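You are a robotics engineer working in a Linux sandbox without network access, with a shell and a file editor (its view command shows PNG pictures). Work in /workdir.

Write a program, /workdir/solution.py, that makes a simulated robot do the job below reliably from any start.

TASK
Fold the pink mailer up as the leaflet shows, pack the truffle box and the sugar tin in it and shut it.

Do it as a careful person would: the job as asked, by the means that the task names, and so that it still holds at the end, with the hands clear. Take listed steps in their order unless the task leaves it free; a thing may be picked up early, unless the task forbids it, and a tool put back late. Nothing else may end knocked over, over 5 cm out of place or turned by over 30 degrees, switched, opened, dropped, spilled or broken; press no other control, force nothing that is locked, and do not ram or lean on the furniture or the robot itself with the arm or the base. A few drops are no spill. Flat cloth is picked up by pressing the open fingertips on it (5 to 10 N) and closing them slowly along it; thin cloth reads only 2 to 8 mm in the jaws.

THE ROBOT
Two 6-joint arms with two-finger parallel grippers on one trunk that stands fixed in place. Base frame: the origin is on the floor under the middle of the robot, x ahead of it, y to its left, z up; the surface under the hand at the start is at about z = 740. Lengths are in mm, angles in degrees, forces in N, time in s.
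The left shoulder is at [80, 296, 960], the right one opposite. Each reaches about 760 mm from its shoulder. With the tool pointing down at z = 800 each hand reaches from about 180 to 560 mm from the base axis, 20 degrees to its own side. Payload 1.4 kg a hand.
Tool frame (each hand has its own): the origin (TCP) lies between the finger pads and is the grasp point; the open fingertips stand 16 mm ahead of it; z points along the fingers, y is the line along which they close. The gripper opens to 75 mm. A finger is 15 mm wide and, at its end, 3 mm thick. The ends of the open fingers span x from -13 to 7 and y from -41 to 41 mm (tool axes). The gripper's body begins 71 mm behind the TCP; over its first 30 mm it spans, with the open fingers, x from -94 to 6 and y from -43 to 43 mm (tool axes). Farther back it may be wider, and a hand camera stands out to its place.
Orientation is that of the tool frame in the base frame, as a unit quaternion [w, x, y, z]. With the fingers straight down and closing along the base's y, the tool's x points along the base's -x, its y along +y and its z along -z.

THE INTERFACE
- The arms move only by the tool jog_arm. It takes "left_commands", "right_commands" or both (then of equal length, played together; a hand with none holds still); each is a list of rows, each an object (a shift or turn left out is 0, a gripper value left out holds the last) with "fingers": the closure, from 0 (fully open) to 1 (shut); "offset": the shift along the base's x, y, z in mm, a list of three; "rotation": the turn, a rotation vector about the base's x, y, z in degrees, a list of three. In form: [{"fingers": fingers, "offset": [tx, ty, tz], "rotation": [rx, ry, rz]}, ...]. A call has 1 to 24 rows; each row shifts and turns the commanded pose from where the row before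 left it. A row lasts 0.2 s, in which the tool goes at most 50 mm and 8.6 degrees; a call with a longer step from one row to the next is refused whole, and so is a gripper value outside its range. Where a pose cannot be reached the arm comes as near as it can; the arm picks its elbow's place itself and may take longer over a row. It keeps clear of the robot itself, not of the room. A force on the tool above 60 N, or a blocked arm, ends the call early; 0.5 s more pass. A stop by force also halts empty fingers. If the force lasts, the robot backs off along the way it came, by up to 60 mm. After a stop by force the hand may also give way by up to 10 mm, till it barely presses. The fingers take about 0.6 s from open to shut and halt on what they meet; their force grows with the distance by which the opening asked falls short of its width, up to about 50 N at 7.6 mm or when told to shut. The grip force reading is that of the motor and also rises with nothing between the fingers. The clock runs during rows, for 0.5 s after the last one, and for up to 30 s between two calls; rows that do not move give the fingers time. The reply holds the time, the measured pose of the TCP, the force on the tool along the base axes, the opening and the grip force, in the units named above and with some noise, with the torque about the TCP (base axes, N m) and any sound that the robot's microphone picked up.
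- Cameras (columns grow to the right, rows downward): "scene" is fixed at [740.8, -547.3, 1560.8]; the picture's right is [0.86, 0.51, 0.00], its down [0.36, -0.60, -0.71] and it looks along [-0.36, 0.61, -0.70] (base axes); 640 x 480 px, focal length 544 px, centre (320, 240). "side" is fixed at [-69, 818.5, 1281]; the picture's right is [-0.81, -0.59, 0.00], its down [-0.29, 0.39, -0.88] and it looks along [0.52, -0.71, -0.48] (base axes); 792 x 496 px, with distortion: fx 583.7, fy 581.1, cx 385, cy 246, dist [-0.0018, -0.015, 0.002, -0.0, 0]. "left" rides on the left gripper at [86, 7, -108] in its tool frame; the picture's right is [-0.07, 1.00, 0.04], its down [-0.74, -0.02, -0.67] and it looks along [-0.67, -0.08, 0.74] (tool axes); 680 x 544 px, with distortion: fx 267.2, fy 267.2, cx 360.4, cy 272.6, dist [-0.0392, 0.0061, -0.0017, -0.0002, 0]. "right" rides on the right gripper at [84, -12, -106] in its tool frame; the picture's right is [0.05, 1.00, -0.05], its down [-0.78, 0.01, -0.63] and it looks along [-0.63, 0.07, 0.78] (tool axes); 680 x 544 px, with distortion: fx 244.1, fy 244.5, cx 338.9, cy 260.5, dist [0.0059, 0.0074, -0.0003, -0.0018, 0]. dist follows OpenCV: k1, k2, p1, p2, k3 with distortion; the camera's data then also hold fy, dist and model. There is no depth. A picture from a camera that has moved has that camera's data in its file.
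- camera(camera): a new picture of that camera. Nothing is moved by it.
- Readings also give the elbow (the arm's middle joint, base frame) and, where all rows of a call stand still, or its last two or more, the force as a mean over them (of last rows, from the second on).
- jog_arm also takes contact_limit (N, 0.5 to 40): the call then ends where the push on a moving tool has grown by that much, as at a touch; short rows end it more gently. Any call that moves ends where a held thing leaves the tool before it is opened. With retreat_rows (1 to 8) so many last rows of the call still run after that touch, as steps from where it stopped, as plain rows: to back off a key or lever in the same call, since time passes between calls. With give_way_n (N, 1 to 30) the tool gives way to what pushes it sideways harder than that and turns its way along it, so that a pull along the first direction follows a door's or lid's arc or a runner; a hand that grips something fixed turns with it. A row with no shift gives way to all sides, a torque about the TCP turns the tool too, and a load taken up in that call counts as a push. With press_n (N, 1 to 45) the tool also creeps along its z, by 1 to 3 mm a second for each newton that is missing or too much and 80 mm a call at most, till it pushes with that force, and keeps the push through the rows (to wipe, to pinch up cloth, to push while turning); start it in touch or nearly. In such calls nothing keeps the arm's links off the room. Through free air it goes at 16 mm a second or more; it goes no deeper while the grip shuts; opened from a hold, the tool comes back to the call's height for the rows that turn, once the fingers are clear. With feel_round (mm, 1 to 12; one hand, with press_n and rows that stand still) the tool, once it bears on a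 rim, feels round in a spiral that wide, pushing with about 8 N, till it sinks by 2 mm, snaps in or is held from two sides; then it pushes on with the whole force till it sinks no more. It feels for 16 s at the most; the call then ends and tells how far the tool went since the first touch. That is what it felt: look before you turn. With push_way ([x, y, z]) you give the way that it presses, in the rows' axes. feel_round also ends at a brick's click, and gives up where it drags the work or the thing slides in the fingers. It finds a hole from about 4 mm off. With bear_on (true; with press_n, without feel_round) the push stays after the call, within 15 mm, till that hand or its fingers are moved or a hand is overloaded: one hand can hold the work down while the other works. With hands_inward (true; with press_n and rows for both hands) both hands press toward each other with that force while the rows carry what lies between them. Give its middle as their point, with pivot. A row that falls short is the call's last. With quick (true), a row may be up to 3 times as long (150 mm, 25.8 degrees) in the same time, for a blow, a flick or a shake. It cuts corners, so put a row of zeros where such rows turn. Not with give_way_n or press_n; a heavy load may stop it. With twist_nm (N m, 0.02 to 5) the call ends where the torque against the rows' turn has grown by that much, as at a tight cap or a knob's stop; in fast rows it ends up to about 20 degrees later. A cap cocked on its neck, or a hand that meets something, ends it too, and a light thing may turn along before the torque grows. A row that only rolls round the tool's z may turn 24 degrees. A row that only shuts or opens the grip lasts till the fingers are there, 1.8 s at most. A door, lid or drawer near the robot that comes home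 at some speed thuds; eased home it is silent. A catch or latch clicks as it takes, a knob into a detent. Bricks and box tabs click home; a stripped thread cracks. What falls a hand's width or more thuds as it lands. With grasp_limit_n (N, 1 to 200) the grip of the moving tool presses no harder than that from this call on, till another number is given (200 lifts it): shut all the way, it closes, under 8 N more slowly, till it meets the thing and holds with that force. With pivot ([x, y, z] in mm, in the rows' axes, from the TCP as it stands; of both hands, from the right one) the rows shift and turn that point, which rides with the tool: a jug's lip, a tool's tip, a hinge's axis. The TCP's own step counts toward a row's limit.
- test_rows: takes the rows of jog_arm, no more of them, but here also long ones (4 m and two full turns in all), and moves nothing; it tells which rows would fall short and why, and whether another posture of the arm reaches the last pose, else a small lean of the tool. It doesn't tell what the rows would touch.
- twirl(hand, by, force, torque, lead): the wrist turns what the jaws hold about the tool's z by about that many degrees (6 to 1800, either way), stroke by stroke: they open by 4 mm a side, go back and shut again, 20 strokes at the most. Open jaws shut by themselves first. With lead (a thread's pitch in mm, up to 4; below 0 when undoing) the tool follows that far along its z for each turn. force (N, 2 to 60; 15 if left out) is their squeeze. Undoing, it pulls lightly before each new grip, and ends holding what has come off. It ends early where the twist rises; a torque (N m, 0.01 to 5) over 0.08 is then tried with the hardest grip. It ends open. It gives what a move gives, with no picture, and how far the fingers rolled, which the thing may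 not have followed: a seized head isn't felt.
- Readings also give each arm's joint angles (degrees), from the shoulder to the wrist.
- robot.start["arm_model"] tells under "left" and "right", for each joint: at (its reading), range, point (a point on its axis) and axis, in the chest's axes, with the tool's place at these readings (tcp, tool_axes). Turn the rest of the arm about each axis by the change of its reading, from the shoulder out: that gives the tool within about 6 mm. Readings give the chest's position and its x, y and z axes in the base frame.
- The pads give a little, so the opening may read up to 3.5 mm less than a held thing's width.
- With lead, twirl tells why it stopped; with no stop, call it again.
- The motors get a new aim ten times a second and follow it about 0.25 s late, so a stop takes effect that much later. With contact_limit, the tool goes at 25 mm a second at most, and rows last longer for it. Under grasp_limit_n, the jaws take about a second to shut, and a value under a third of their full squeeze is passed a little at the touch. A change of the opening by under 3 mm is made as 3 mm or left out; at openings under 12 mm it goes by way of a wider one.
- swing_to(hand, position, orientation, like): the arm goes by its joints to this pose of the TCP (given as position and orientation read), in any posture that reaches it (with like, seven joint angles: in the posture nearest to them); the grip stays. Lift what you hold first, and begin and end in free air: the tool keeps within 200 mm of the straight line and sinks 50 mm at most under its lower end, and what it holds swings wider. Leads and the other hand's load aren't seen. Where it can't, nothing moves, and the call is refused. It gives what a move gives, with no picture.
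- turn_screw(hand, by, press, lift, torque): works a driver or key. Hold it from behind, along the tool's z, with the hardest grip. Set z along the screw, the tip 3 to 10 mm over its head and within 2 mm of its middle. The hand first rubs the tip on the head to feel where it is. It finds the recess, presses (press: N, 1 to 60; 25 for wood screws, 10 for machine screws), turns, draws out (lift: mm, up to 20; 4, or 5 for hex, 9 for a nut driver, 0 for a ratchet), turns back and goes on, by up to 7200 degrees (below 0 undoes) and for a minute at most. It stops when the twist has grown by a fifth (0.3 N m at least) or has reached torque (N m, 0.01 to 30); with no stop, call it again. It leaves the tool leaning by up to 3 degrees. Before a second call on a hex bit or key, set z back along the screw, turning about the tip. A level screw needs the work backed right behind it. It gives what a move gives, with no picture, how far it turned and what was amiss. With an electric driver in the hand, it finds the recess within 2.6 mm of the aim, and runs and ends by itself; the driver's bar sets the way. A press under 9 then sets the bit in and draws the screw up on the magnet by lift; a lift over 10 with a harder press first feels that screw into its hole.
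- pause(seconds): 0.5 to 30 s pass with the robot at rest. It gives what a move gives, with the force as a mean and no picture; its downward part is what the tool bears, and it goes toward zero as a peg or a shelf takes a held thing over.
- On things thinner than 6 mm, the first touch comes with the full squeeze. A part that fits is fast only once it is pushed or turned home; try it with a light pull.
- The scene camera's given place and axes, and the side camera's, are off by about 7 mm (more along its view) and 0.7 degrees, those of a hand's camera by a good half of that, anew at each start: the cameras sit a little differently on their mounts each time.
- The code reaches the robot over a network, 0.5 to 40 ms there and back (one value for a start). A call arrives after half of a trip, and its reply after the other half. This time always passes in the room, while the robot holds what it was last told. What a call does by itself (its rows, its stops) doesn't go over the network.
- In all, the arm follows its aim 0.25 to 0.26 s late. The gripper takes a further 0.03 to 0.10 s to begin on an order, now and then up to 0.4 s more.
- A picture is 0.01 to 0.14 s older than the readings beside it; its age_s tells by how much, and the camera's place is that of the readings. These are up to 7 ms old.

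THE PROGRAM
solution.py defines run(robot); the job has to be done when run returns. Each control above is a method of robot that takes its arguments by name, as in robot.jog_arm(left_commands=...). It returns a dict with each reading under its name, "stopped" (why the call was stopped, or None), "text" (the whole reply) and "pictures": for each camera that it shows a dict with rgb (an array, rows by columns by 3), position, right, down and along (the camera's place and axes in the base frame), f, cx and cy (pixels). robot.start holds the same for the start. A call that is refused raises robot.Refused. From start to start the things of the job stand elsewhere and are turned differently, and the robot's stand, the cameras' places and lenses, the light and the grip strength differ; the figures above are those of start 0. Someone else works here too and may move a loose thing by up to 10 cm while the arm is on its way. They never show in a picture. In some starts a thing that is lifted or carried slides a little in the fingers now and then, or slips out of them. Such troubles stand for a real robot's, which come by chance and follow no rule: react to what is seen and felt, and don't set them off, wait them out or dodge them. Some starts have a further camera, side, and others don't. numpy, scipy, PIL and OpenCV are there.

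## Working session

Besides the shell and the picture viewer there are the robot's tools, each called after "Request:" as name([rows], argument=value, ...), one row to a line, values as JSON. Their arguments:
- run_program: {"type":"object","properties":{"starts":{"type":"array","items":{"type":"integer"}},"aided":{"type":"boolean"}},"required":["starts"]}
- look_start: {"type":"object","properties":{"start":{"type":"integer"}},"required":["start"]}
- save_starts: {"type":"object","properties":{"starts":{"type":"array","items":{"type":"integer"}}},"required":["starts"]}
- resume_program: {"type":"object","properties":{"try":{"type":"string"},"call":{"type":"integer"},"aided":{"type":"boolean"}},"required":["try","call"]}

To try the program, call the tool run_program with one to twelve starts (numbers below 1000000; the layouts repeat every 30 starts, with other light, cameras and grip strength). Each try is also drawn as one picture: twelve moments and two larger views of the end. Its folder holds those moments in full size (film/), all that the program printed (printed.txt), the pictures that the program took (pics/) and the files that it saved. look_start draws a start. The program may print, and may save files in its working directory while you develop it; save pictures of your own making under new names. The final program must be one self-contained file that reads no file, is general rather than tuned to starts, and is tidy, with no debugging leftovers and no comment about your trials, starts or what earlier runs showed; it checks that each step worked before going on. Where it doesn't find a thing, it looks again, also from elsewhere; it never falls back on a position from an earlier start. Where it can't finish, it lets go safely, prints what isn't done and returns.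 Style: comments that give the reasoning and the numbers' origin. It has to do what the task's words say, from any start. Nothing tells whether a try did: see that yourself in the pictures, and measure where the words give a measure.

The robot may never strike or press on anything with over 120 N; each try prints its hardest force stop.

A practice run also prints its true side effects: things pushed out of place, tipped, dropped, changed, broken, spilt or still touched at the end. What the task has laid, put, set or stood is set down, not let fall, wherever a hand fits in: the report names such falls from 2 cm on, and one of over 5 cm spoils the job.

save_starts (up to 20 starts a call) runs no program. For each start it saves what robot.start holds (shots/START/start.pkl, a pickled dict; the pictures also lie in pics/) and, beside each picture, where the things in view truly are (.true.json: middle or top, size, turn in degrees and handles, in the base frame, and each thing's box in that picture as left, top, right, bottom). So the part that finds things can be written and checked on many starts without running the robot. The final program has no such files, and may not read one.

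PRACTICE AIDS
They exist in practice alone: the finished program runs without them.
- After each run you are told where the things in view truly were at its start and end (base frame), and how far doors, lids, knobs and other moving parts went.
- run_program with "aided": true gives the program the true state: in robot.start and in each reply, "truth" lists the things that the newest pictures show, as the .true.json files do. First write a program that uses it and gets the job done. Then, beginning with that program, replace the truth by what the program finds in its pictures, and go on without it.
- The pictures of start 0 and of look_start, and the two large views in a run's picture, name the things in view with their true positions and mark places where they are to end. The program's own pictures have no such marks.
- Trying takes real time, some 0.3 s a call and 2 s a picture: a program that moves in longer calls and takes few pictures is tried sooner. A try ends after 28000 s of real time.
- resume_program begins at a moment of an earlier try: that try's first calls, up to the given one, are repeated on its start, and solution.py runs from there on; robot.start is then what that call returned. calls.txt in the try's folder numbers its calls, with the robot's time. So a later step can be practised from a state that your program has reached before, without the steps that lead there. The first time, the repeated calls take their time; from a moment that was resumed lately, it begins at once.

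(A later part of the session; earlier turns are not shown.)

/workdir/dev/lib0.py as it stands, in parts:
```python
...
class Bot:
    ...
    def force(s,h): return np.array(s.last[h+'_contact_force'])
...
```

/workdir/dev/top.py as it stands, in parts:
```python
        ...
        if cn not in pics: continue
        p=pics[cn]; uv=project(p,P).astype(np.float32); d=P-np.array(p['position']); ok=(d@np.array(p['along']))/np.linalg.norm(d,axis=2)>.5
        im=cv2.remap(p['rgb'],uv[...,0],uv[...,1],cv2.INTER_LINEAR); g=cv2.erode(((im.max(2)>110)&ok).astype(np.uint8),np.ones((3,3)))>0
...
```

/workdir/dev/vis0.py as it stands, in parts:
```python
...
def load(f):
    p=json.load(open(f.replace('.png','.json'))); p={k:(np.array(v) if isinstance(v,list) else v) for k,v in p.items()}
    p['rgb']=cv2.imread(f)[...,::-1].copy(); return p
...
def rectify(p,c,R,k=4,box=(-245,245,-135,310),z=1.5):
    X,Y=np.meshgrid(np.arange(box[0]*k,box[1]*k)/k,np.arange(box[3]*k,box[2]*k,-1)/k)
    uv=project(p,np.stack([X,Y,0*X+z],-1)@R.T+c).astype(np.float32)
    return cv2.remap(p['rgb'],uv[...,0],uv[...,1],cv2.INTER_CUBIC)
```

```bash
mkdir -p /workdir/src; cd /workdir; cat > src/a_geometry.py <<'E'
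"""Fold the pink mailer, pack the truffle box and the sugar tin, and shut it."""
import itertools
import math

import cv2
import numpy as np
from scipy.ndimage import map_coordinates
from scipy.optimize import least_squares
from scipy.spatial.transform import Rotation

# ------------------------------------------------------------------------------------------------
# Geometry.  Millimetres, degrees and newtons throughout; a pose is a 4 x 4 matrix.
# ------------------------------------------------------------------------------------------------


class Trouble(Exception):
    """A step did not work out.  The text says what was seen or felt."""


def vec(*values):
    return np.array(values, float)


EX, EY, EZ = np.eye(3)
norm = np.linalg.norm


def unit(v):
    return np.asarray(v, float) / norm(v)


def sin(angle):
    return math.sin(math.radians(angle))


def cos(angle):
    return math.cos(math.radians(angle))


def wrap(angle):
    return (angle + 180) % 360 - 180


def heading(v):
    return math.degrees(math.atan2(v[1], v[0]))


def rot_x(a):
    return vec([1, 0, 0], [0, cos(a), -sin(a)], [0, sin(a), cos(a)])


def rot_y(a):
    return vec([cos(a), 0, sin(a)], [0, 1, 0], [-sin(a), 0, cos(a)])


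def rot_z(a):
    return vec([cos(a), -sin(a), 0], [sin(a), cos(a), 0], [0, 0, 1])


def rot(rotvec):
    return cv2.Rodrigues(np.radians(np.asarray(rotvec, float)))[0]


def rotvec_of(axes):
    return Rotation.from_matrix(axes).as_rotvec(degrees=True)


def pose_of(axes, origin):
    pose = np.eye(4)
    pose[:3, :3], pose[:3, 3] = axes, origin
    return pose


def inverse(pose):
    return pose_of(pose[:3, :3].T, -pose[:3, :3].T @ pose[:3, 3])


def place(pose, points):
    return np.asarray(points, float) @ pose[:3, :3].T + pose[:3, 3]


def motion(change, about):
    """The rigid motion that turns by change[3:] about a point and shifts by change[:3]."""
    turn = rot(change[3:])
    return pose_of(turn, about - turn @ about + change[:3])


def change_between(first, second):
    return np.r_[second[:3, 3] - first[:3, 3], rotvec_of(second[:3, :3] @ first[:3, :3].T)]


def steps(first, last, size):
    """Evenly spaced values from first to last, at most `size` apart."""
    return np.linspace(first, last, int(math.ceil(np.abs(np.subtract(last, first)).max() / size)) + 1)


# ------------------------------------------------------------------------------------------------
# The arm's chain.  Link lengths and ranges are those of robot.start["arm_model"], written with one
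# sign convention for both arms; the ranges are 2 degrees short of the stops.
# ------------------------------------------------------------------------------------------------

SIDES = {"left": -1, "right": 1}
JOINT_LOW = vec(-148, -88, 2, -88, -88, -118)
JOINT_HIGH = vec(148, 118, 175, 88, 88, 118)
UPPER_ARM, FOREARM, WRIST_LINK = 264.0, vec(245, 0, 60), 74.0
TCP_FROM_WRIST = vec(166.3, 0, -44)
TOOL_IN_FLANGE = vec([0, 0, 1], [0, 1, 0], [-1, 0, 0])


def arm_root(side):
    return vec(60, -300 * SIDES[side], 960)


def link_poses(side, q):
    """Poses of upper arm, forearm, wrist link, flange and tool."""
    axes = rot_z(q[0])
    upper = pose_of(axes @ rot_y(q[1]), arm_root(side) + 20 * axes[:, 0])
    fore = upper @ pose_of(rot_y(q[2] - 90), UPPER_ARM * EZ)
    wrist = fore @ pose_of(rot_y(q[3]), FOREARM)
    flange = wrist @ pose_of(rot_z(q[4]) @ rot_x(q[5]), WRIST_LINK * EX)
    return upper, fore, wrist, flange, flange @ pose_of(TOOL_IN_FLANGE, TCP_FROM_WRIST)


def tool_pose(side, q):
    return link_poses(side, q)[-1]


def solve_joints(side, pose):
    """Joint angles for a tool pose, and the room left to the nearest limit (below 0: out of reach)."""
    flange = pose[:3, :3] @ TOOL_IN_FLANGE.T
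    wrist = pose[:3, 3] - flange @ TCP_FROM_WRIST - arm_root(side)
    swing = heading(wrist)
    local = rot_z(-swing) @ flange
    pitch = math.atan2(-local[2, 0], local[0, 0])
    out = math.hypot(wrist[0], wrist[1]) - 20 - WRIST_LINK * math.cos(pitch)
    up = wrist[2] + WRIST_LINK * math.sin(pitch)
    fore, span = math.hypot(FOREARM[0], FOREARM[2]), math.hypot(out, up)
    bend = math.acos(max(-1, min(1, (span ** 2 - UPPER_ARM ** 2 - fore ** 2) / (2 * UPPER_ARM * fore))))
    shoulder = math.atan2(out, up) - math.atan2(fore * math.sin(bend), UPPER_ARM + fore * math.cos(bend))
    elbow = bend + math.atan2(FOREARM[2], FOREARM[0])
    q = np.degrees([math.radians(swing), shoulder, elbow, pitch - shoulder - elbow + math.pi / 2,
                    math.asin(max(-1, min(1, local[1, 0]))), math.atan2(-local[1, 2], local[1, 1])])
    return q, min((q - JOINT_LOW).min(), (JOINT_HIGH - q).min(), (UPPER_ARM + fore - span) / 2)


def levers(side, q, at):
    """Torque on each joint (N m) for 1 N along each base axis at a point of the tool: 6 x 3."""
    upper, fore, wrist, flange, tool = link_poses(side, q)
    axes = vec(EZ, upper[:3, 1], upper[:3, 1], upper[:3, 1], wrist[:3, 2], flange[:3, 0])
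    pivots = vec(arm_root(side), upper[:3, 3], fore[:3, 3], wrist[:3, 3], flange[:3, 3], flange[:3, 3])
    return np.cross(axes, place(tool, at) - pivots) / 1000


E
cat > src/b_mailer.py <<'E'
# ------------------------------------------------------------------------------------------------
# The mailer.  Its frame lies in the middle of the base panel, half way through the card: x to the
# right, y toward the lid.  The outline is measured from pictures of the flat blank.
# ------------------------------------------------------------------------------------------------

HALF_CARD = 1.5
WALL_Y, LID_Y, TUCK_Y, TUCK_END = 59.0, 126.2, 240.8, 301.0
EAR_X, EAR_END, WING_X, WING_END = 90.0, 146.0, 82.0, 141.0
OUTER_X, TOP_X, INNER_X, INNER_END = 93.3, 160.2, 167.1, 233.0


class Panel:
    """A convex piece of the blank, in the flat blank's coordinates.  Its first side is its crease;
    `sides` marks each side as a cut edge (c), a fold (f) or of no use to the cameras (-)."""

    def __init__(self, name, parent, corners, sides, mirror=(1, 1)):
        self.name, self.parent, self.sides = name, parent, sides
        self.corners = np.c_[vec(*corners) * mirror, np.zeros(len(corners))]
        along = np.roll(self.corners, -1, 0) - self.corners
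        outward = np.cross(along, EZ) / norm(along, axis=1)[:, None]
        self.outward = outward * np.sign(outward[0] @ (self.corners[0] - self.corners.mean(0)))
        self.limits = (self.outward * self.corners).sum(1)
        self.axis = np.cross(EZ, self.outward[0])

    def beyond(self, points):
        """How far points of the flat blank lie outside this panel's outline."""
        return (points @ self.outward.T - self.limits).max(-1)


def cut_panels():
    def strip(half_width, near, far):
        return [(-half_width, near), (half_width, near), (half_width, far), (-half_width, far)]

    def side_strip(near, far, near_half, far_half):
        return [(near, -near_half), (near, near_half), (far, far_half), (far, -far_half)]

    ear = [(EAR_X, 124), (EAR_X, 61), (141, 61), (EAR_END, 66), (EAR_END, 110), (121, 124)]
    wing = [(WING_X, 234), (WING_X, 127), (100, 134), (115, 144), (130, 161), (WING_END, 178), (WING_END, 213)]
    tuck = [(-78, TUCK_Y), (78, TUCK_Y), (78, 281), (72, 295), (58, TUCK_END),
            (-58, TUCK_END), (-72, 295), (-78, 281)]
    panels = [Panel("base", None, strip(OUTER_X, -WALL_Y, WALL_Y), "ffff"),
              Panel("front wall", "base", strip(EAR_X, -WALL_Y, -125.5), "ffcf"),
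              Panel("back wall", "base", strip(EAR_X, WALL_Y, LID_Y), "ffff"),
              Panel("lid", "back wall", strip(WING_X, LID_Y, TUCK_Y), "ffff"),
              Panel("tuck flap", "lid", tuck, "fccccccc")]
    for side, sign in SIDES.items():
        panels += [
            Panel(f"{side} front ear", "front wall", ear, "fc-ccc", (sign, -1)),
            Panel(f"{side} back ear", "back wall", ear, "fc-ccc", (sign, 1)),
            Panel(f"{side} outer wall", "base", side_strip(OUTER_X, TOP_X, 59, 59), "fcfc", (sign, 1)),
            Panel(f"{side} wall top", f"{side} outer wall", side_strip(TOP_X, INNER_X, 59, 56), "f-f-", (sign, 1)),
            Panel(f"{side} inner wall", f"{side} wall top", side_strip(INNER_X, INNER_END, 56, 53), "fccc", (sign, 1)),
            Panel(f"{side} lid wing", "lid", wing, "fcccccc", (sign, 1))]
    return panels


PANELS = cut_panels()
INDEX = {panel.name: i for i, panel in enumerate(PANELS)}


def hangs_on(name, crease):
    return name is not None and (name == crease or hangs_on(PANELS[INDEX[name]].parent, crease))


class Mailer:
    """Where the mailer is and how far each crease is folded."""

    def __init__(self, pose, angles=None):
        self.pose = pose
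        self.angles = {panel.name: 0.0 for panel in PANELS[1:]} | (angles or {})
        self.frames = [pose]
        for panel in PANELS[1:]:
            fold = motion(np.r_[0, 0, 0, panel.axis * self.angles[panel.name]], panel.corners[0])
            self.frames.append(self.frames[INDEX[panel.parent]] @ fold)
        self.axes, self.middle = pose[:3, :3], pose[:3, 3]

    def folded(self, angles):
        return Mailer(self.pose, self.angles | angles)

    def moved(self, pose):
        return Mailer(pose, self.angles)

    def frame(self, name):
        """Takes a point of the flat blank to where it is now on that panel."""
        return self.frames[INDEX[name]]

    def point(self, x, y, z, on="base"):
        return place(self.frame(on), (x, y, z))

    def way(self, x, y, z, on="base"):
        return self.frame(on)[:3, :3] @ vec(x, y, z)

    def first_hit(self, eye, rays):
        """For rays from one point: the panel that each meets first (-1: none) and at what multiple of it."""
        nearest, which = np.full(len(rays), np.inf), np.full(len(rays), -1)
        for i, (panel, frame) in enumerate(zip(PANELS, self.frames)):
            start, way = (eye - frame[:3, 3]) @ frame[:3, :3], rays @ frame[:3, :3]
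            reach = (math.copysign(HALF_CARD, start[2]) - start[2]) / (way[:, 2] + 1e-12)
            hit = (reach > 0) & (reach < nearest) & (panel.beyond(start + way * reach[:, None]) < 0.3)
            nearest[hit], which[hit] = reach[hit], i
        return which, nearest

    def distance(self, points, skip=()):
        """Distance from each point to the card, leaving out the named panels."""
        nearest = np.full(len(points), np.inf)
        for panel, frame in zip(PANELS, self.frames):
            if panel.name not in skip:
                local = (points - frame[:3, 3]) @ frame[:3, :3]
                nearest = np.minimum(nearest, np.hypot(np.maximum(panel.beyond(local), 0), local[:, 2]))
        return nearest - HALF_CARD


E
cat > dev/hr.py <<'E'
import sys; sys.path.insert(0,'dev')
from vis0 import *
import glob
m,out=pickle.load(open('runs/013_start21/cal.pkl','rb')); res=pickle.load(open('runs/013_start21/res.pkl','rb'))
S=[]
for o,r in zip(out,res):
    if r['F']!='free' or r['e']>.4: continue
    im=rectify(o[6],r['c'],r['Q'],k=3.5,box=(-245,245,-135,310)).astype(np.float32)
    g=np.log((im[...,0]+10)/(im[...,1]+10)); dark=cv2.dilate(cv2.morphologyEx((im.max(2)<110).astype(np.uint8),cv2.MORPH_OPEN,np.ones((15,15))),np.ones((21,21)))>0
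    g-=np.percentile(g[~dark],10); g[dark]=np.nan; n=g.shape[1]//2
    S+= [g[:,n+1:][:,:n-1].astype(np.float16),g[:,n::-1][:,:n-1].astype(np.float16)]
g=np.nanpercentile(np.array(S[:60]).astype(np.float32)[:, ::1],50,axis=0) if 0 else np.nanmean(np.array(S),0,dtype=np.float32)
im=cv2.cvtColor(np.clip(g/np.nanpercentile(g,90)*220,0,255).astype(np.uint8),cv2.COLOR_GRAY2BGR)
ns={}; exec(open('src/a_geometry.py').read()+open('src/b_mailer.py').read(),ns)
for p in ns['PANELS']:
    for c in p.corners: cv2.circle(im,(int(c[0]*3.5),int((310-c[1])*3.5)),2,(0,0,255),-1)
cs=cv2.findContours((im[...,0]>110).astype(np.uint8),cv2.RETR_EXTERNAL,cv2.CHAIN_APPROX_NONE)[0]; c=max(cs,key=len)
print([(round(x/3.5+.3,1),round(310-y/3.5,1)) for x,y in cv2.approxPolyDP(c,2.2,True)[:,0].tolist()])
cv2.imwrite('dev/m.png',np.rot90(im,-1))
E
python dev/hr.py
```

```text
[(0.3, 300.9), (0.3, -115.4), (6.3, -117.4), (11.7, -125.1), (16.0, -126.0), (89.7, -125.7), (89.4, -124.0), (90.3, -123.1), (91.2, -124.0), (90.6, -124.9), (91.7, -125.1), (94.6, -123.7), (121.2, -121.7), (143.4, -109.4), (146.0, -106.6), (146.0, -66.9), (144.3, -63.1), (144.9, -61.1), (160.6, -60.0), (163.7, -56.6), (167.2, -55.1), (168.6, -56.0), (231.4, -52.9), (232.9, -51.7), (233.4, -43.1), (236.0, -38.9), (236.0, -22.9), (233.2, -16.9), (233.2, 18.3), (235.7, 23.1), (235.7, 39.7), (233.2, 44.0), (232.9, 51.7), (231.2, 53.4), (175.7, 56.0), (168.0, 56.0), (167.2, 55.1), (163.7, 56.6), (159.7, 60.3), (147.7, 60.6), (144.3, 62.0), (146.0, 69.4), (146.0, 104.6), (145.2, 107.7), (141.2, 110.9), (120.3, 122.0), (95.2, 123.7), (89.4, 126.3), (92.3, 130.0), (100.0, 133.1), (99.4, 134.0), (100.3, 134.9), (101.2, 134.0), (100.6, 133.4), (104.0, 135.1), (111.4, 140.6), (115.2, 144.9), (116.3, 144.9), (130.0, 160.6), (129.4, 161.1),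 (131.2, 162.0), (139.4, 174.6), (140.9, 178.6), (140.3, 212.3), (135.2, 215.4), (89.4, 231.4), (84.6, 234.3), (83.2, 238.9), (78.3, 243.7), (78.3, 274.3), (76.9, 285.4), (72.6, 293.1), (67.7, 297.4), (61.7, 299.7), (48.3, 301.1)]
```

View /workdir/dev/m.png

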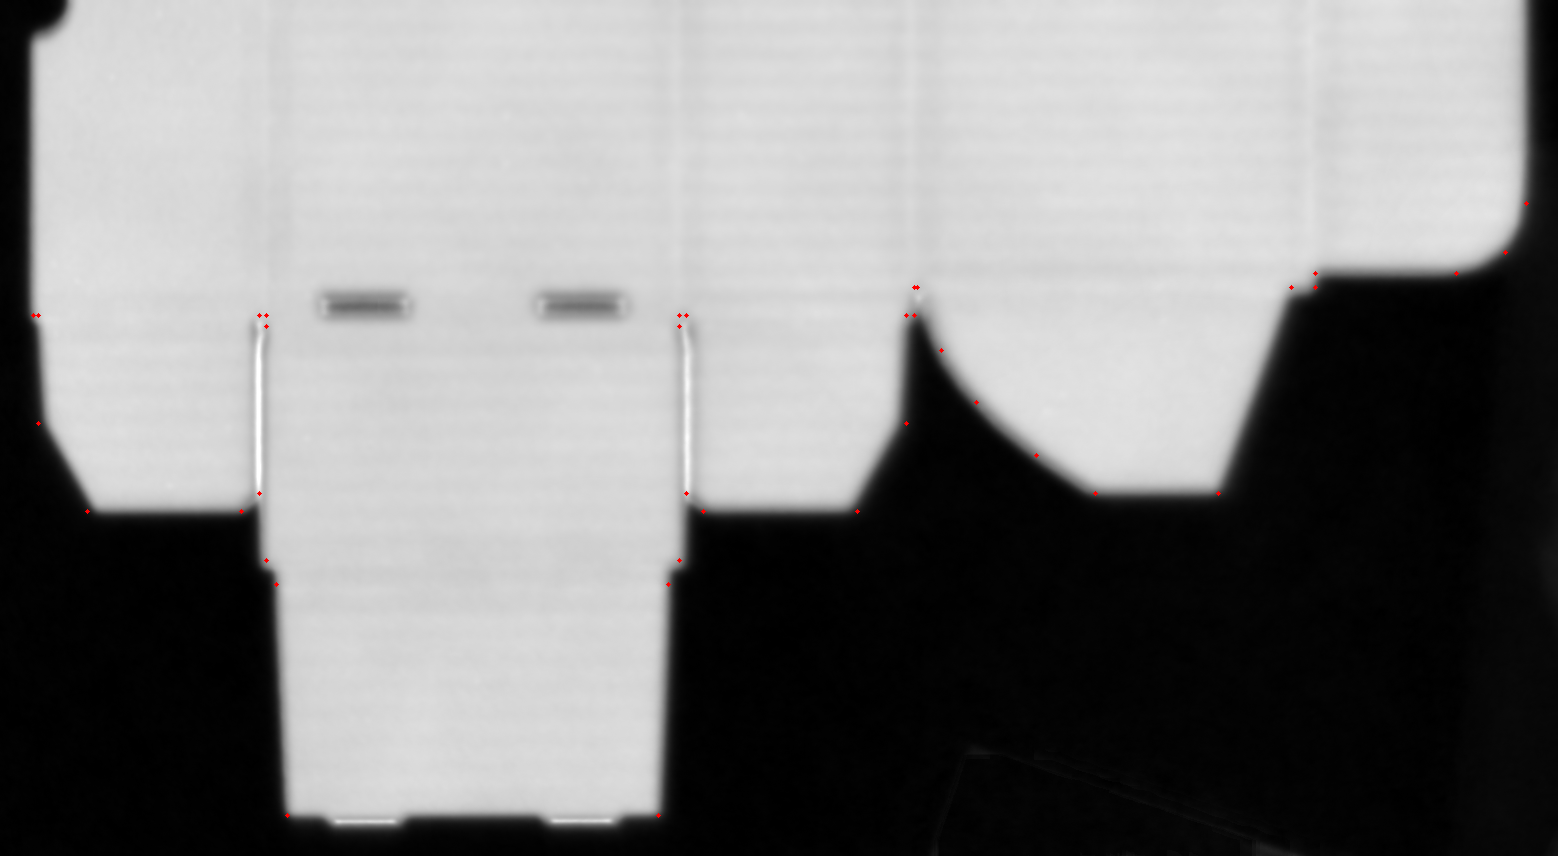

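```bash
cd /workdir; python - <<'E'
s=open('src/b_mailer.py').read()
s=s.replace("[(EAR_X, 124), (EAR_X, 61), (141, 61), (EAR_END, 66), (EAR_END, 110), (121, 124)]","[(EAR_X, 124), (EAR_X, 61.5), (143, 61.5), (EAR_END, 66), (EAR_END, 108), (121, 122)]")
s=s.replace("(100, 134), (115, 144), (130, 161), (WING_END, 178)","(100, 133), (115, 144), (130, 160.5), (WING_END, 177.5)")
s=s.replace("TOP_X, 59, 59)","TOP_X, 60.4, 60.4)").replace("INNER_X, 59, 56)","INNER_X, 58, 56)")
s=s.replace("(72, 295), (58, TUCK_END),\n            (-58, TUCK_END), (-72, 295)","(72, 295), (56, TUCK_END),\n            (-56, TUCK_END), (-72, 295)").replace('"fccccccc"','"fc--c--c"')
open('src/b_mailer.py','w').write(s)
E
cat > src/c_vision.py <<'E'
# ------------------------------------------------------------------------------------------------
# Seeing the mailer.
# ------------------------------------------------------------------------------------------------


def disc(radius):
    return cv2.getStructuringElement(cv2.MORPH_ELLIPSE, (2 * radius + 1,) * 2)


def sample(image, pixels, outside=np.nan):
    return map_coordinates(image, [pixels[..., 1], pixels[..., 0]], np.float32, order=1, cval=outside)


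class View:
    """A picture with its camera.  `pose` may be off by about `doubt`, turning about `anchor`."""

    def __init__(self, picture):
        self.pose = pose_of(np.c_[picture["right"], picture["down"], picture["along"]], picture["position"])
        self.anchor, self.doubt = self.pose[:3, 3], vec(7, 7, 7, 0.7, 0.7, 0.7)
        self.focal = vec(picture["f"], picture.get("fy") or picture["f"])
        self.centre = vec(picture["cx"], picture["cy"])
        self.distortion = np.zeros(5) if picture.get("dist") is None else vec(*picture["dist"])

        # Every camera has its own colour cast.  Table, walls and floor are grey, and the least red of
        # what is bright, so they give the white balance.
        rgb = cv2.GaussianBlur(np.asarray(picture["rgb"], np.float32), (0, 0), 0.6) + 1
        bright = rgb[rgb[..., 1] > 0.6 * np.percentile(rgb[..., 1], 90)]
        ratio = bright[:, 0] / bright[:, 1]
        self.rgb = rgb / np.median(bright[ratio < np.percentile(ratio, 10) * 1.08], 0)
        red, green, blue = np.moveaxis(self.rgb, -1, 0)
        self.redness = red - green
        self.pink = np.clip(self.redness / (red + 0.2) * 10 - 0.4, 0, 1) * (blue > 0.88 * green)
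        dark = ((red < 0.55) & (self.pink < 0.5)).astype(np.uint8)
        self.hidden = cv2.dilate(cv2.morphologyEx(dark, cv2.MORPH_OPEN, disc(5)), disc(3))

    @property
    def eye(self):
        return self.pose[:3, 3]

    def pixels(self, points):
        local = (points - self.eye) @ self.pose[:3, :3]
        depth = np.maximum(local[..., 2], 0.45 * norm(local, axis=-1))
        x, y = local[..., 0] / depth, local[..., 1] / depth
        k1, k2, p1, p2, k3 = self.distortion
        r2 = x * x + y * y
        gain = 1 + r2 * (k1 + r2 * (k2 + r2 * k3))
        flat = np.stack([x * gain + 2 * p1 * x * y + p2 * (r2 + 2 * x * x),
                         y * gain + 2 * p2 * x * y + p1 * (r2 + 2 * y * y)], -1)
        return np.where((depth == local[..., 2])[..., None], self.centre + self.focal * flat, -1000)

    def rays(self, pixels):
        lens = vec([self.focal[0], 0, self.centre[0]], [0, self.focal[1], self.centre[1]], EZ)
        flat = cv2.undistortPoints(np.asarray(pixels, float).reshape(-1, 1, 2), lens, self.distortion)[:, 0]
        return np.c_[flat, np.ones(len(flat))] @ self.pose[:3, :3].T

    def on_level(self, pixels, height):
        rays = self.rays(pixels)
        return self.eye + rays * ((height - self.eye[2]) / np.minimum(rays[:, 2:], -1e-3))

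    def shows(self, points):
        return sample(self.hidden, self.pixels(points), 1) < 0.5


MAP_CELL = 4.0
MAP_CORNER = vec(0, -700)
MAP_SHAPE = (250, 350)


def map_points(height):
    """The cells of a map of the table, as points at this height."""
    cells = np.moveaxis(np.indices(MAP_SHAPE), 0, -1) * MAP_CELL + MAP_CORNER
    return np.dstack([cells, np.full(MAP_SHAPE, height)])


def search_blank(views, height, yaws=range(-180, 180, 3)):
    """Matches the flat blank's shape against the pink on the table.  Gives its pose and a score up to 1."""
    points = map_points(height)
    votes = sum(np.nan_to_num(2 * sample(v.pink, v.pixels(points)) - 1) * v.shows(points) for v in views)
    radius = int(330 / MAP_CELL)
    votes = np.pad(np.clip(votes, -1, 1).astype(np.float32), radius)
    cells = (np.indices((2 * radius + 1,) * 2) - radius) * MAP_CELL
    flat = np.dstack([*cells, 0 * cells[0]])
    inside = (np.min([panel.beyond(flat) for panel in PANELS], 0) < 1).astype(np.float32)
    shape = 2 * inside - cv2.dilate(inside, disc(7))
    best = (-1, None)
    for yaw in yaws:
        turned = cv2.warpAffine(shape, cv2.getRotationMatrix2D((radius, radius), float(yaw), 1), shape.shape)
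        _, score, _, (column, row) = cv2.minMaxLoc(cv2.matchTemplate(votes, turned, cv2.TM_CCORR))
        if score > best[0]:
            best = score, pose_of(rot_z(yaw), [*(MAP_CORNER + vec(row, column) * MAP_CELL), height])
    return best[1], best[0] / np.abs(shape).sum()


def outline_samples():
    """Points every 4 mm along the panels' sides: panel number, place, outward normal, is it a cut."""
    rows = []
    for i, panel in enumerate(PANELS):
        for kind, start, end, outward in zip(panel.sides, panel.corners, np.roll(panel.corners, -1, 0), panel.outward):
            for point in steps(start, end, 4)[1:-1] if kind != "-" else ():
                in_notch = point[1] < -120 and abs(point[0]) < 14
                at_tab = abs(point[0]) == INNER_END and 15 < abs(point[1]) < 46
                if not in_notch and not at_tab:
                    rows.append((i, point, outward, kind == "c"))
    return [np.array(column) for column in zip(*rows)]


OUTLINE = outline_samples()


def expected_edges(view, mailer, only=None):
    """Where pink should end in this view: against the room, or at a cut face, which is not pink.
    Gives panel numbers, points, pixels and the outward normals in the picture."""
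    number, flat, outward, is_cut = (column if only is None else column[only] for column in OUTLINE)
    frames = np.array(mailer.frames)[number]
    points = np.einsum("nij,nj->ni", frames[:, :3, :3], flat) + frames[:, :3, 3]
    outward = np.einsum("nij,nj->ni", frames[:, :3, :3], outward)
    distance = norm(view.eye - points, axis=1)
    to_eye = (view.eye - points) / distance[:, None]
    facing = (frames[:, :3, 2] * to_eye).sum(1)
    points = points + frames[:, :3, 2] * (HALF_CARD * np.sign(facing))[:, None]
    sideways = np.cross(np.cross(frames[:, :3, 2], outward), to_eye)
    sideways *= (np.sign((sideways * outward).sum(1)) / (norm(sideways, axis=1) + 1e-9))[:, None]
    probes = np.r_[points - 2 * outward, points + 4 * sideways]
    within, behind = np.split(mailer.first_hit(view.eye, probes - view.eye)[0], 2)
    cut_pixels = 2 * HALF_CARD * (outward * to_eye).sum(1) * view.focal[0] / distance
    keep = (within == number) & (np.abs(facing) > 0.1) & view.shows(points)
    keep &= (behind < 0) | is_cut & (cut_pixels > 1.2) & (mailer.distance(points + 4 * outward) > 1)
    points, pixels = points[keep], view.pixels(points[keep])
    along = view.pixels(points + np.cross(frames[:, :3, 2], outward)[keep]) - pixels
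    normals = along[:, ::-1] * vec(1, -1) / (norm(along, axis=1)[:, None] + 1e-9)
    normals *= np.sign(((view.pixels(points + sideways[keep]) - pixels) * normals).sum(1))[:, None]
    return number[keep], points, pixels, normals


def edge_offsets(view, pixels, normals, reach):
    """How many pixels along each normal the pink really ends; nan where it does not within reach."""
    offsets = np.arange(-reach.max(initial=0) - 2, reach.max(initial=0) + 2.01, 0.25)
    line = pixels[:, None] + normals[:, None] * offsets[:, None]
    redness, offsets = sample(view.redness, line), offsets[5:-5]
    drop = np.nan_to_num(redness[:, :-10] - redness[:, 10:]) * (sample(view.hidden, line[:, 5:-5], 1) < 0.5)
    drop *= (np.abs(offsets) <= reach[:, None] + 0.5) & (drop > 0.3 * np.nan_to_num(redness[:, :-10]))
    best = (drop * (1 - 0.3 * (offsets / np.maximum(reach[:, None], 8)) ** 2)).argmax(1)
    found = (drop[np.arange(len(best)), best] > 0.04) & (np.abs(offsets[best]) <= reach)
    return np.where(found, offsets[best], np.nan)


def fit_mailer(views, guess, shift, creases=None):
    """Refines the mailer's place on the table (off by about `shift`), the creases named with their
    uncertainties, and the views' poses, until the model's edges lie on those in the pictures.
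    Gives the mailer and the share of its expected edges that were found."""
    creases = creases or {}
    first_view = 3 + len(creases)
    prior = np.r_[shift, shift, shift / 2.5, list(creases.values()), np.concatenate([v.doubt for v in views])]
    carried = np.array([[hangs_on(panel.name, name) for panel in PANELS] for name in creases])
    given = [view.pose for view in views]
    change, mailer = np.zeros(len(prior)), guess
    for trust in (2.5, 1.5, 0.9, 0.5, 0.25, 0.1, 0, 0):
        slopes, misses, reaches = [], [], []
        for k, view in enumerate(views):
            number, points, pixels, normals = expected_edges(view, mailer)
            pull = np.stack([((view.pixels(points + e) - pixels) * normals).sum(1) for e in (EX, EY, EZ)], 1)
            slope = np.zeros((len(points), len(prior)))
            slope[:, :2], slope[:, 2] = pull[:, :2], np.radians(np.cross(points - mailer.middle, pull)[:, 2])
            for j, name in enumerate(creases):
                panel = PANELS[INDEX[name]]
                turning = np.cross(points - mailer.point(*panel.corners[0], on=name), pull)
                slope[:, 3 + j] = np.radians(turning @ mailer.way(*panel.axis, on=name)) * carried[j][number]
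            slope[:, first_view + 6 * k:][:, :6] = -np.c_[pull, np.radians(np.cross(points - view.anchor, pull))]
            reaches.append(np.clip(trust * norm(slope * prior, axis=1), 2.5, 40))
            misses.append(edge_offsets(view, pixels, normals, reaches[-1]))
            slopes.append(slope)
        found = np.isfinite(np.concatenate(misses))
        slope, miss, reach = (np.concatenate(parts)[found] for parts in (slopes, misses, reaches))
        step = np.zeros(len(prior))
        for _ in range(5):
            weight = 0.3 / (1 + ((miss - slope @ step) / (0.3 * reach)) ** 2) / (reach / 2.5)
            step = np.linalg.solve(slope.T * weight @ slope + np.diag(prior ** -2.0),
                                   slope.T @ (weight * miss) - change / prior ** 2)
        change += step
        mailer = Mailer(motion(vec(*change[:2], 0, 0, 0, change[2]), guess.middle) @ guess.pose,
                        guess.angles | {name: guess.angles[name] + change[3 + j] for j, name in enumerate(creases)})
        for k, view in enumerate(views):
            view.pose = motion(change[first_view + 6 * k:][:6], view.anchor) @ given[k]
    return mailer, (np.abs(miss) < 1.5).sum() / (len(found) + 5)


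E
cat > dev/use.py <<'E'
import glob,pickle,json,sys,time
exec(compile(''.join(open(f).read() for f in sorted(glob.glob('/workdir/src/*.py'))),'/workdir/dev/all.py','exec'))
open('/workdir/dev/all.py','w').write(''.join(open(f).read() for f in sorted(glob.glob('/workdir/src/*.py'))))
np.set_printoptions(precision=1,suppress=True,linewidth=200)
def things(s):
    T={}
    for f in sorted(glob.glob(f'/workdir/shots/{s}/pics/*.true.json')):
        for t in json.load(open(f))['things']: T[t['name']]=t
    return T
def start(s): return pickle.load(open(f'/workdir/shots/{s}/start.pkl','rb'))
def load(f):
    p=json.load(open(f.replace('.png','.json'))); p['rgb']=cv2.imread(f)[...,::-1].copy(); return p
def sheet(ims,cols,out='/workdir/dev/m.png'):
    h=max(i.shape[0] for i in ims); w=max(i.shape[1] for i in ims); S=np.zeros((h*-(-len(ims)//cols),w*cols,3),np.uint8)
    for k,i in enumerate(ims): S[k//cols*h:,k%cols*w:][:i.shape[0],:i.shape[1]]=i if i.ndim==3 else i[...,None]
    cv2.imwrite(out,S[...,::-1])
E
cat > dev/t.py <<'E'
from use import *
for s in range(30):
    st=start(s); m=things(s)['pink mailer']; t=time.time(); V={c:View(p) for c,p in st['pictures'].items()}
    o=[]
    for vs in (list(V.values()),[V['left'],V['right']]):
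        T,sc=search_blank(vs,743); o+=[T[:2,3]-m['centre'][:2],round(wrap(heading(T[:,0])-m['yaw'])),round(float(sc),2)]
    print(s,*o,end=' | ' if s%2==0 else '\n')
print(time.time()-t)
E
cd dev; python t.py
```

```text
0 [10. -2.] -1 0.9 [26. -6.] -1 0.8 | 1 [-2. -1.] 1 0.92 [2. 3.] 1 0.85
2 [  5. -12.] -1 0.91 [  5. -24.] -1 0.64 | 3 [ 1. -1.] -1 0.86 [-15. -13.] 2 0.75
4 [-5. -7.] 0 0.86 [7. 9.] 0 0.81 | 5 [-7.  2.] 1 0.9 [-3.  6.] 1 0.77
6 [-7. -1.] 1 0.94 [-11.  -5.] 1 0.75 | 7 [ 4. -9.] 1 0.87 [ 4. -9.] 1 0.75
8 [ 3. -6.] -1 0.91 [ -1. -10.] -1 0.71 | 9 [-14. -11.] -1 0.84 [-26.  69.] -4 0.58
10 [ 4. 26.] -3 0.9 [ 0. 18.] -3 0.64 | 11 [-5. -8.] 0 0.86 [15.  4.] -3 0.58
12 [-4. -4.] -1 0.9 [-16.  12.] 2 0.83 | 13 [-12.   4.] -1 0.87 [ 48. -84.] 98 0.47
14 [-1. 13.] -1 0.91 [-5.  5.] -1 0.85 | 15 [4. 7.] -1 0.9 [ 72. -29.] 104 0.49
16 [ 0. -3.] -1 0.94 [-8. -3.] -1 0.7 | 17 [  7. -13.] 2 0.86 [ 11. -25.] 2 0.63
18 [-15.  -9.] 2 0.9 [-23.  -5.] 2 0.61 | 19 [-5. -8.] -1 0.86 [ -5. -12.] -4 0.63
20 [-2.  9.] 1 0.88 [-10.  -3.] -2 0.78 | 21 [10. -2.] -1 0.88 [2. 2.] -4 0.75
22 [-8. -7.] 0 0.94 [ 4. -7.] 0 0.61 | 23 [ -2. -10.] 0 0.94 [ -6. -10.] 0 0.79
24 [ 6. -6.] 1 0.88 [ 10. -14.] 1 0.77 | 25 [17.  0.] 0 0.85 [-35.  -4.] 0 0.66
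26 [-11.   3.] -1 0.92 [-15.  -1.] -1 0.78 | 27 [7. 8.] 1 0.9 [ 15. -12.] -2 0.72
28 [2. 3.] -1 0.92 [ -6. -37.] 2 0.75 | 29 [-7.  2.] -2 0.9 [-11.  -2.] -2 0.88
0.740459680557251
```

```bash
cd /workdir; cat > src/d_calibration.py <<'E'
# ------------------------------------------------------------------------------------------------
# Calibration.  The joints read some degrees off and the cameras sit some millimetres off, anew at
# each start.  The flat blank is a known pattern, so pictures of it from several postures give both.
# ------------------------------------------------------------------------------------------------

HAND_WEIGHT, HAND_CENTRE = 10.0, vec(-35, 0, -110)
TIP_CORNER = vec(7, 1.3, 16)  # The fingertip's corner nearest the camera; y from the finger's inner face.


class Calibration:
    """Joint offsets, the links' give under torque (degrees per N m) and the camera's mounting error."""

    USUAL = np.r_[np.zeros(6), 0.05, 0.05, 0.1, 0.8, 0.8, 0.8, np.zeros(6)]
    SPREAD = np.r_[[2.5] * 6, 0.02, 0.1, 0.1, 0.4, 0.4, 0.4, 4, 4, 4, 0.5, 0.5, 0.5]

    def __init__(self, side, values=USUAL):
        self.side, self.values = side, values
        self.offsets, self.give = values[:6], values[6:12]

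    def joint_error(self, q, force=(0, 0, 0), at=(0, 0, 0)):
        """True less read joint angles, while the tool point `at` pushes with this force."""
        torque = levers(self.side, q, HAND_CENTRE) @ (HAND_WEIGHT * EZ) + levers(self.side, q, at) @ force
        return self.offsets - self.give * torque

    def mount(self, nominal):
        return motion(self.values[12:], nominal[:3, 3]) @ nominal


def tip_corners(gap):
    return vec(TIP_CORNER + gap / 2 * EY, (TIP_CORNER + gap / 2 * EY) * vec(1, -1, 1))


def fingertip_directions(views):
    """Where the two fingertips are seen, in camera axes.  They are what stays dark in all of a hand's pictures."""
    view, zoom, half = views[0], 4, 32
    brightness = np.percentile([v.rgb[..., 0] for v in views], 75, axis=0).astype(np.float32)
    tool = view.pose @ inverse(view.mount)
    found = []
    for corner in tip_corners(view.gap):
        tip, shaft = view.pixels(place(tool, [corner, corner + vec(-5, 2 * np.sign(corner[1]), -15)]))
        patch = cv2.resize(cv2.getRectSubPix(brightness, (2 * half + 1,) * 2, tuple(tip)), None, fx=zoom, fy=zoom)
        labels = cv2.connectedComponents((patch < np.percentile(patch, [2, 70]).mean()).astype(np.uint8))[1]
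        finger = np.argwhere(labels == np.bincount(labels[labels > 0]).argmax())[:, ::-1]
        reach = finger @ unit(tip - shaft)
        found.append(tip + (finger[reach > reach.max() - 2].mean(0) + 0.5) / zoom - 0.5 - half)
    return (view.rays(found) @ view.pose[:3, :3])[:, :2]


def calibrate(views, blank):
    """From hand views fitted to the blank at the pose `blank`: both arms' calibrations, the blank's true
    pose and the median miss at the tool."""
    by_side = {side: [view for view in views if view.side == side] for side in SIDES}
    tips = {side: fingertip_directions(own) for side, own in by_side.items() if len(own) > 3}

    def unpack(x):
        arms = {side: Calibration(side, values) for side, values in zip(SIDES, np.split(x[4:], 2))}
        return arms, motion(vec(*x[:3], 0, 0, x[3]), blank[:3, 3]) @ blank

    def misses(arms, true_blank):
        return np.array([change_between(
            tool_pose(v.side, v.joints + arms[v.side].joint_error(v.joints)),
            true_blank @ inverse(blank) @ v.pose @ inverse(arms[v.side].mount(v.mount))) for v in views])

    def residuals(x):
        arms, true_blank = unpack(x)
        # What no model explains is the joints' play: about 1 mm and 0.3 degrees at the tool.
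        parts = [(misses(arms, true_blank) / vec(1, 1, 1, 0.3, 0.3, 0.3)).ravel()]
        for side, arm in arms.items():
            parts.append((arm.values - arm.USUAL) / arm.SPREAD)
            if side in tips:
                view = by_side[side][0]
                seen = place(inverse(arm.mount(view.mount)), tip_corners(view.gap))
                parts.append((seen[:, :2] / seen[:, 2:] - tips[side]).ravel() * view.focal[0] / 0.7)
        return np.concatenate(parts)

    arms, true_blank = unpack(least_squares(residuals, np.r_[np.zeros(4), Calibration.USUAL, Calibration.USUAL],
                                            loss="soft_l1", f_scale=2, max_nfev=12).x)
    return arms, true_blank, np.median(norm(misses(arms, true_blank)[:, :3], axis=1))


E
cat > dev/t.py <<'E'
from use import *
np.set_printoptions(precision=2)
for run in ['../runs/013_start7','../runs/013_start21']:
    m,out=pickle.load(open(run+'/cal.pkl','rb')); M=Mailer(pose_of(rot_z(m['yaw']),m['centre'])); V=[]; TV=[]; t=time.time(); S=[]
    for h,F,q,qc,(P,R),f,p,tm in out:
        v=View(p); T=pose_of(R,P); v.side=h; v.joints=solve_joints(h,T)[0]; v.mount=inverse(T)@v.pose; v.gap=75; v.anchor=P; v.doubt=vec(8,8,8,2.5,2.5,2.5); v.F=F
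        for k in range(2): _,sc=fit_mailer([v],M,.01)
        S.append(round(float(sc),2)); v.redness=v.pink=None
        if sc>.6: (V if F=='free' else TV).append(v)
    print(np.percentile(S,[0,10,25,50,100]),(time.time()-t)/len(S))
    for sub in (V,V[::3],V[1::3]):
        t=time.time(); arms,B,miss=calibrate(sub,M.pose); print(len(sub),B[:3,3],heading(B[:,0]),m['centre'],m['yaw'],'miss',miss,time.time()-t)
        e=np.array([change_between(tool_pose(v.side,v.joints+arms[v.side].joint_error(v.joints)),B@inverse(M.pose)@v.pose@inverse(arms[v.side].mount(v.mount))) for v in V]); print('  all rms',np.sqrt((e**2).mean(0)))
        for h,a in arms.items():
            print('  ',h,a.values)
            print('     touch z by camera',np.array([place(inverse(M.pose)@v.pose@inverse(a.mount(v.mount)),(2,0,16))[2]+1.5 for v in TV if v.side==h][1:5]),end=' ')
            own=[v for v in sub if v.side==h]; seen=place(inverse(a.mount(own[0].mount)),tip_corners(75)); print('tip px',((seen[:,:2]/seen[:,2:]-fingertip_directions(own))*own[0].focal[0]).ravel())
E
cd dev; python t.py
```

```text
[0.76 0.84 0.85 0.95 0.98] 0.1276549225052198
52 [429.92   0.09 742.24] -106.0957691028596 [440.0, 1.0, 741.0] -106.0 miss 1.4603736013747894 5.220386266708374
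  all rms [0.91 1.22 0.78 0.23 0.19 0.15]
   left [ 0.26  0.   -1.01  2.95 -0.46  0.66  0.05  0.09  0.12  0.92  0.61  0.84 -2.05 -2.6   3.64 -0.32 -0.31  0.26]
     touch z by camera [0.74 0.68 0.67 0.78] tip px [ 0.22 -0.27 -0.57 -0.44]
   right [-0.16 -0.9   0.82  1.91 -0.42  0.74  0.05  0.09 -0.    0.49  0.55  0.78  0.43  1.58  5.7  -0.02  0.19  0.22]
     touch z by camera [0.1  0.18 0.02 0.06] tip px [-0.03 -2.07 -1.4  -1.99]
18 [429.4    0.75 740.38] -106.1117031380865 [440.0, 1.0, 741.0] -106.0 miss 1.2799508838877993 1.7184724807739258
  all rms [1.17 1.3  0.92 0.24 0.21 0.15]
   left [ 0.32  0.05 -0.42  2.43 -0.42  0.67  0.05  0.06  0.13  0.94  0.69  0.84 -2.24 -2.74  3.53 -0.36 -0.22  0.29]
     touch z by camera [0.72 0.67 0.65 0.76] tip px [ 0.4  -0.39 -0.34 -0.43]
   right [-0.14 -0.57  0.53  1.84 -0.45  1.12  0.05  0.07  0.07  0.59  0.74  0.8   1.1   0.34  5.93 -0.11  0.2  -0.08]
     touch z by camera [0.3  0.38 0.23 0.26] tip px [ 0.04 -0.03 -0.17 -0.1 ]
17 [431.51   1.63 741.27] -106.03996264141934 [440.0, 1.0, 741.0] -106.0 miss 1.616198372421106 1.5237340927124023
  all rms [1.29 1.4  0.83 0.24 0.19 0.15]
   left [ 0.52  0.24 -0.76  2.76 -0.45  1.07  0.05  0.04  0.07  0.89  0.83  0.81 -2.17 -3.14  3.79 -0.32 -0.24  0.08]
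     touch z by camera [0.96 0.9  0.88 1.  ] tip px [ 1.02  0.15 -0.29 -0.42]
   right [ 0.04 -0.25 -0.5   2.48 -0.46  1.04  0.05  0.05  0.08  0.84  0.69  0.79  0.73  0.92  8.08  0.01  0.24  0.  ]
     touch z by camera [2.53 2.61 2.46 2.49] tip px [ 1.37  0.17 -1.72 -0.53]
[0.79 0.94 0.95 0.95 0.98] 0.13287688543399176
52 [374.42  46.4  741.76] -83.94130917797715 [382.0, 38.0, 747.0] -86.0 miss 1.7134256935361627 5.524746894836426
  all rms [1.04 1.23 0.8  0.33 0.16 0.13]
   left [ 0.47 -0.67  1.2   1.51  3.17 -1.76  0.05  0.1   0.08  0.81  0.75  0.81 -1.3   2.49  0.65  0.09 -0.22  0.31]
     touch z by camera [2.94 2.26 2.27 2.27] tip px [ 1.55 -1.64 -0.67 -1.15]
   right [ 2.58 -0.31  0.32 -1.41 -2.38 -1.96  0.05  0.08  0.07  0.53  0.8   0.81 -3.2  -0.06  2.8  -0.18  0.11 -0.26]
     touch z by camera [2.29 2.3  2.27 2.2 ] tip px [ 0.96 -0.99 -1.42 -1.38]
18 [374.51  45.22 742.76] -83.9208244838946 [382.0, 38.0, 747.0] -86.0 miss 1.5443568107914178 1.8469359874725342
  all rms [1.41 1.17 0.83 0.39 0.18 0.15]
   left [ 0.29 -0.52  1.    1.63  2.99 -1.72  0.05  0.04  0.11  1.    0.91  0.79 -1.11  2.54  0.35  0.11 -0.01  0.13]
     touch z by camera [2.89 2.21 2.23 2.23] tip px [ 1.11 -0.63 -0.83 -0.56]
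   right [ 2.48 -0.54  0.52 -1.5  -2.24 -2.18  0.05  0.09  0.09  0.57  1.01  0.78 -3.3   0.08  1.86 -0.11  0.19 -0.17]
     touch z by camera [1.47 1.48 1.45 1.38] tip px [ 0.76 -0.72 -1.03 -1.09]
17 [376.33  49.57 741.74] -83.69710249372885 [382.0, 38.0, 747.0] -86.0 miss 1.4617564165987798 1.5316331386566162
  all rms [1.59 1.29 0.85 0.36 0.15 0.13]
   left [ 1.04 -0.72  1.09  1.53  3.14 -1.23  0.05  0.12  0.1   0.94  0.82  0.81 -1.14  2.4   0.65  0.03 -0.08  0.07]
     touch z by camera [3.12 2.44 2.46 2.46] tip px [ 0.98 -1.06 -0.91 -0.85]
   right [ 2.79  0.9  -0.98 -1.24 -2.4  -2.07  0.05  0.02  0.09  0.79  0.73  0.81 -2.45 -0.67  1.43 -0.27  0.16 -0.19]
     touch z by camera [0.94 0.96 0.93 0.85] tip px [ 0.36 -0.14 -0.65 -0.31]
```

```bash
cd /workdir; cat > dev/t.py <<'E'
from use import *
np.set_printoptions(precision=2); ims=[]
for run in ['../runs/013_start7','../runs/013_start21']:
    m,out=pickle.load(open(run+'/cal.pkl','rb')); M=Mailer(pose_of(rot_z(m['yaw']),m['centre'])); V=[]; TV=[]
    for h,F,q,qc,(P,R),f,p,tm in out:
        if F!='free': continue
        v=View(p); T=pose_of(R,P); v.side=h; v.joints=solve_joints(h,T)[0]; v.mount=inverse(T)@v.pose; v.gap=75; v.anchor=P; v.doubt=vec(8,8,8,2.5,2.5,2.5); v.F=F; v.qc=qc
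        for k in range(2): _,sc=fit_mailer([v],M,.01)
        v.redness=v.pink=None; V.append(v)
    for h in SIDES:
        own=[v for v in V if v.side==h][1::3]; v=own[0]; B=np.percentile([x.rgb[...,0] for x in own],75,axis=0).astype(np.float32)
        for d in fingertip_directions(own):
            u=v.pixels(place(v.pose,[*d,1])); im=cv2.resize(cv2.getRectSubPix(B,(41,41),tuple(u)),None,fx=8,fy=8); im=cv2.cvtColor(np.clip(im*200,0,255).astype(np.uint8),8); cv2.circle(im,(164,164),2,(255,0,0)); ims.append(im)
    for name,sr,st,sb,sl in [('none',.01,.001,.001,.001),('root',5,.001,.001,.001),('root+tilt',5,1,.001,.001),('+lash',5,1,.5,.001),('+gain',5,1,.5,.02)]:
        def miss(x):
            Bk=motion(vec(*x[:3],0,0,x[3]),M.middle); e=[]
            for v in V:
                y=x[4:].reshape(2,-1)[int(v.side=='right')]; a=Calibration(v.side,y[:18]); tq=levers(v.side,v.joints,HAND_CENTRE)@(10*EZ)
                e.append(change_between(motion(y[18:24],arm_root(v.side))@tool_pose(v.side,v.joints+a.offsets-a.give*tq-y[24:30]*np.tanh(tq/.1)+y[30:36]*(v.joints-vec(0,50,90,30,0,0))),Bk@v.pose@inverse(a.mount(v.mount))))
            return np.array(e)
        u=np.r_[np.zeros(4),np.tile(np.r_[Calibration.USUAL,np.zeros(18)],2)]; sp=np.r_[1,1,1,.5,np.tile(np.r_[Calibration.SPREAD,sr,sr,sr,st,st,.001,[sb]*6,[sl]*6],2)]
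        if name=='none': sp[:4]=100
        x=u+sp*least_squares(lambda z:np.r_[(miss(u+z*sp)/vec(1,1,1,.25,.25,.25)).ravel(),z],0*u,max_nfev=4).x
        print(name,np.sqrt((miss(x)**2).mean(0)))
        if name in('root+tilt','+gain'):
            for y in x[4:].reshape(2,-1): print('  ',y[:6],y[6:12],y[12:18],'\n     ',y[18:24],y[24:30],y[30:]*100)
sheet(ims,4)
E
cd dev; python t.py
```

```text
none [0.86 1.22 0.78 0.22 0.18 0.14]
root [0.83 1.2  0.8  0.22 0.17 0.14]
root+tilt [0.81 1.18 0.76 0.22 0.17 0.14]
   [ 0.32  1.18 -1.13  2.6  -0.26  0.84] [0.05 0.03 0.15 0.83 0.81 0.88] [-2.45 -2.69  4.64 -0.31 -0.3   0.12] 
      [ 7.53  1.11  2.07 -0.45 -0.32  0.  ] [ 0.  0. -0.  0.  0.  0.] [-0.06 -0.01  0.02  0.    0.01 -0.04]
   [-0.04  0.08  0.2   2.19 -0.61  0.93] [0.05 0.09 0.   0.71 0.88 0.81] [-0.28  1.29  7.39  0.02  0.28  0.01] 
      [ 8.18 -0.58 -0.75  0.58 -0.54 -0.  ] [ 0. -0.  0.  0.  0.  0.] [-0.05  0.03 -0.05 -0.   -0.    0.08]
+lash [0.77 1.17 0.76 0.21 0.16 0.13]
+gain [0.77 1.17 0.73 0.2  0.16 0.12]
   [ 0.06  1.37 -1.71  2.46 -0.22  0.83] [0.05 0.05 0.14 0.79 0.81 0.8 ] [-2.08 -2.75  3.71 -0.28 -0.31  0.12] 
      [ 5.98  2.01  2.36 -0.27 -0.06  0.  ] [-0.    0.05 -0.07  0.12  0.19  0.03] [-0.82  0.09  0.73  0.85  0.83 -0.01]
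   [ 0.07  0.22  0.16  2.38 -0.67  0.89] [0.05 0.03 0.01 0.46 0.81 0.81] [0.12 1.24 6.03 0.02 0.34 0.01] 
      [ 8.71  0.04 -2.82  0.67 -0.55  0.  ] [-0.    0.01  0.01  0.12  0.1   0.13] [-0.41  0.13 -0.69 -0.34  0.    0.15]
none [0.89 1.29 0.8  0.27 0.17 0.11]
root [0.83 1.26 0.79 0.24 0.17 0.11]
root+tilt [0.84 1.25 0.7  0.21 0.15 0.11]
   [-0.48  0.56  0.89  2.13  2.91 -0.91] [0.05 0.09 0.05 0.8  0.79 0.8 ] [-0.8   1.79 -2.75  0.03 -0.18 -0.09] 
      [12.5  -3.62 -1.61 -0.52 -1.32 -0.  ] [0. 0. 0. 0. 0. 0.] [-0.03  0.03 -0.06  0.02  0.    0.06]
   [ 0.83 -0.18  0.47 -1.04 -2.29 -2.46] [0.05 0.13 0.04 0.47 0.73 0.83] [-3.21  0.12  0.81 -0.11  0.11 -0.1 ] 
      [-1.87  2.74  0.69  0.47 -0.61  0.  ] [ 0. -0.  0.  0.  0.  0.] [-0.07  0.04 -0.02  0.02  0.01  0.06]
+lash [0.83 1.24 0.69 0.21 0.15 0.11]
+gain [0.83 1.21 0.62 0.2  0.15 0.1 ]
   [-0.63  0.78  1.1   1.88  3.02 -0.97] [ 0.05 -0.02  0.06  0.8   0.8   0.79] [-0.37  1.75 -4.05  0.05 -0.11 -0.1 ] 
      [13.31 -3.9  -2.62 -0.57 -1.22 -0.  ] [ 0.    0.03  0.04  0.09  0.11 -0.12] [-0.32  0.48 -0.38  0.31  0.27  0.07]
   [ 1.17  0.4  -0.12 -1.03 -2.26 -2.44] [0.05 0.04 0.06 0.59 0.78 0.8 ] [-2.74  0.11 -0.47 -0.13  0.07 -0.1 ] 
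      [-2.62  1.96 -0.47  0.24 -0.41  0.  ] [ 0.    0.02 -0.    0.06  0.03  0.  ] [-0.89  0.84  0.49  0.72  0.5   0.05]
```

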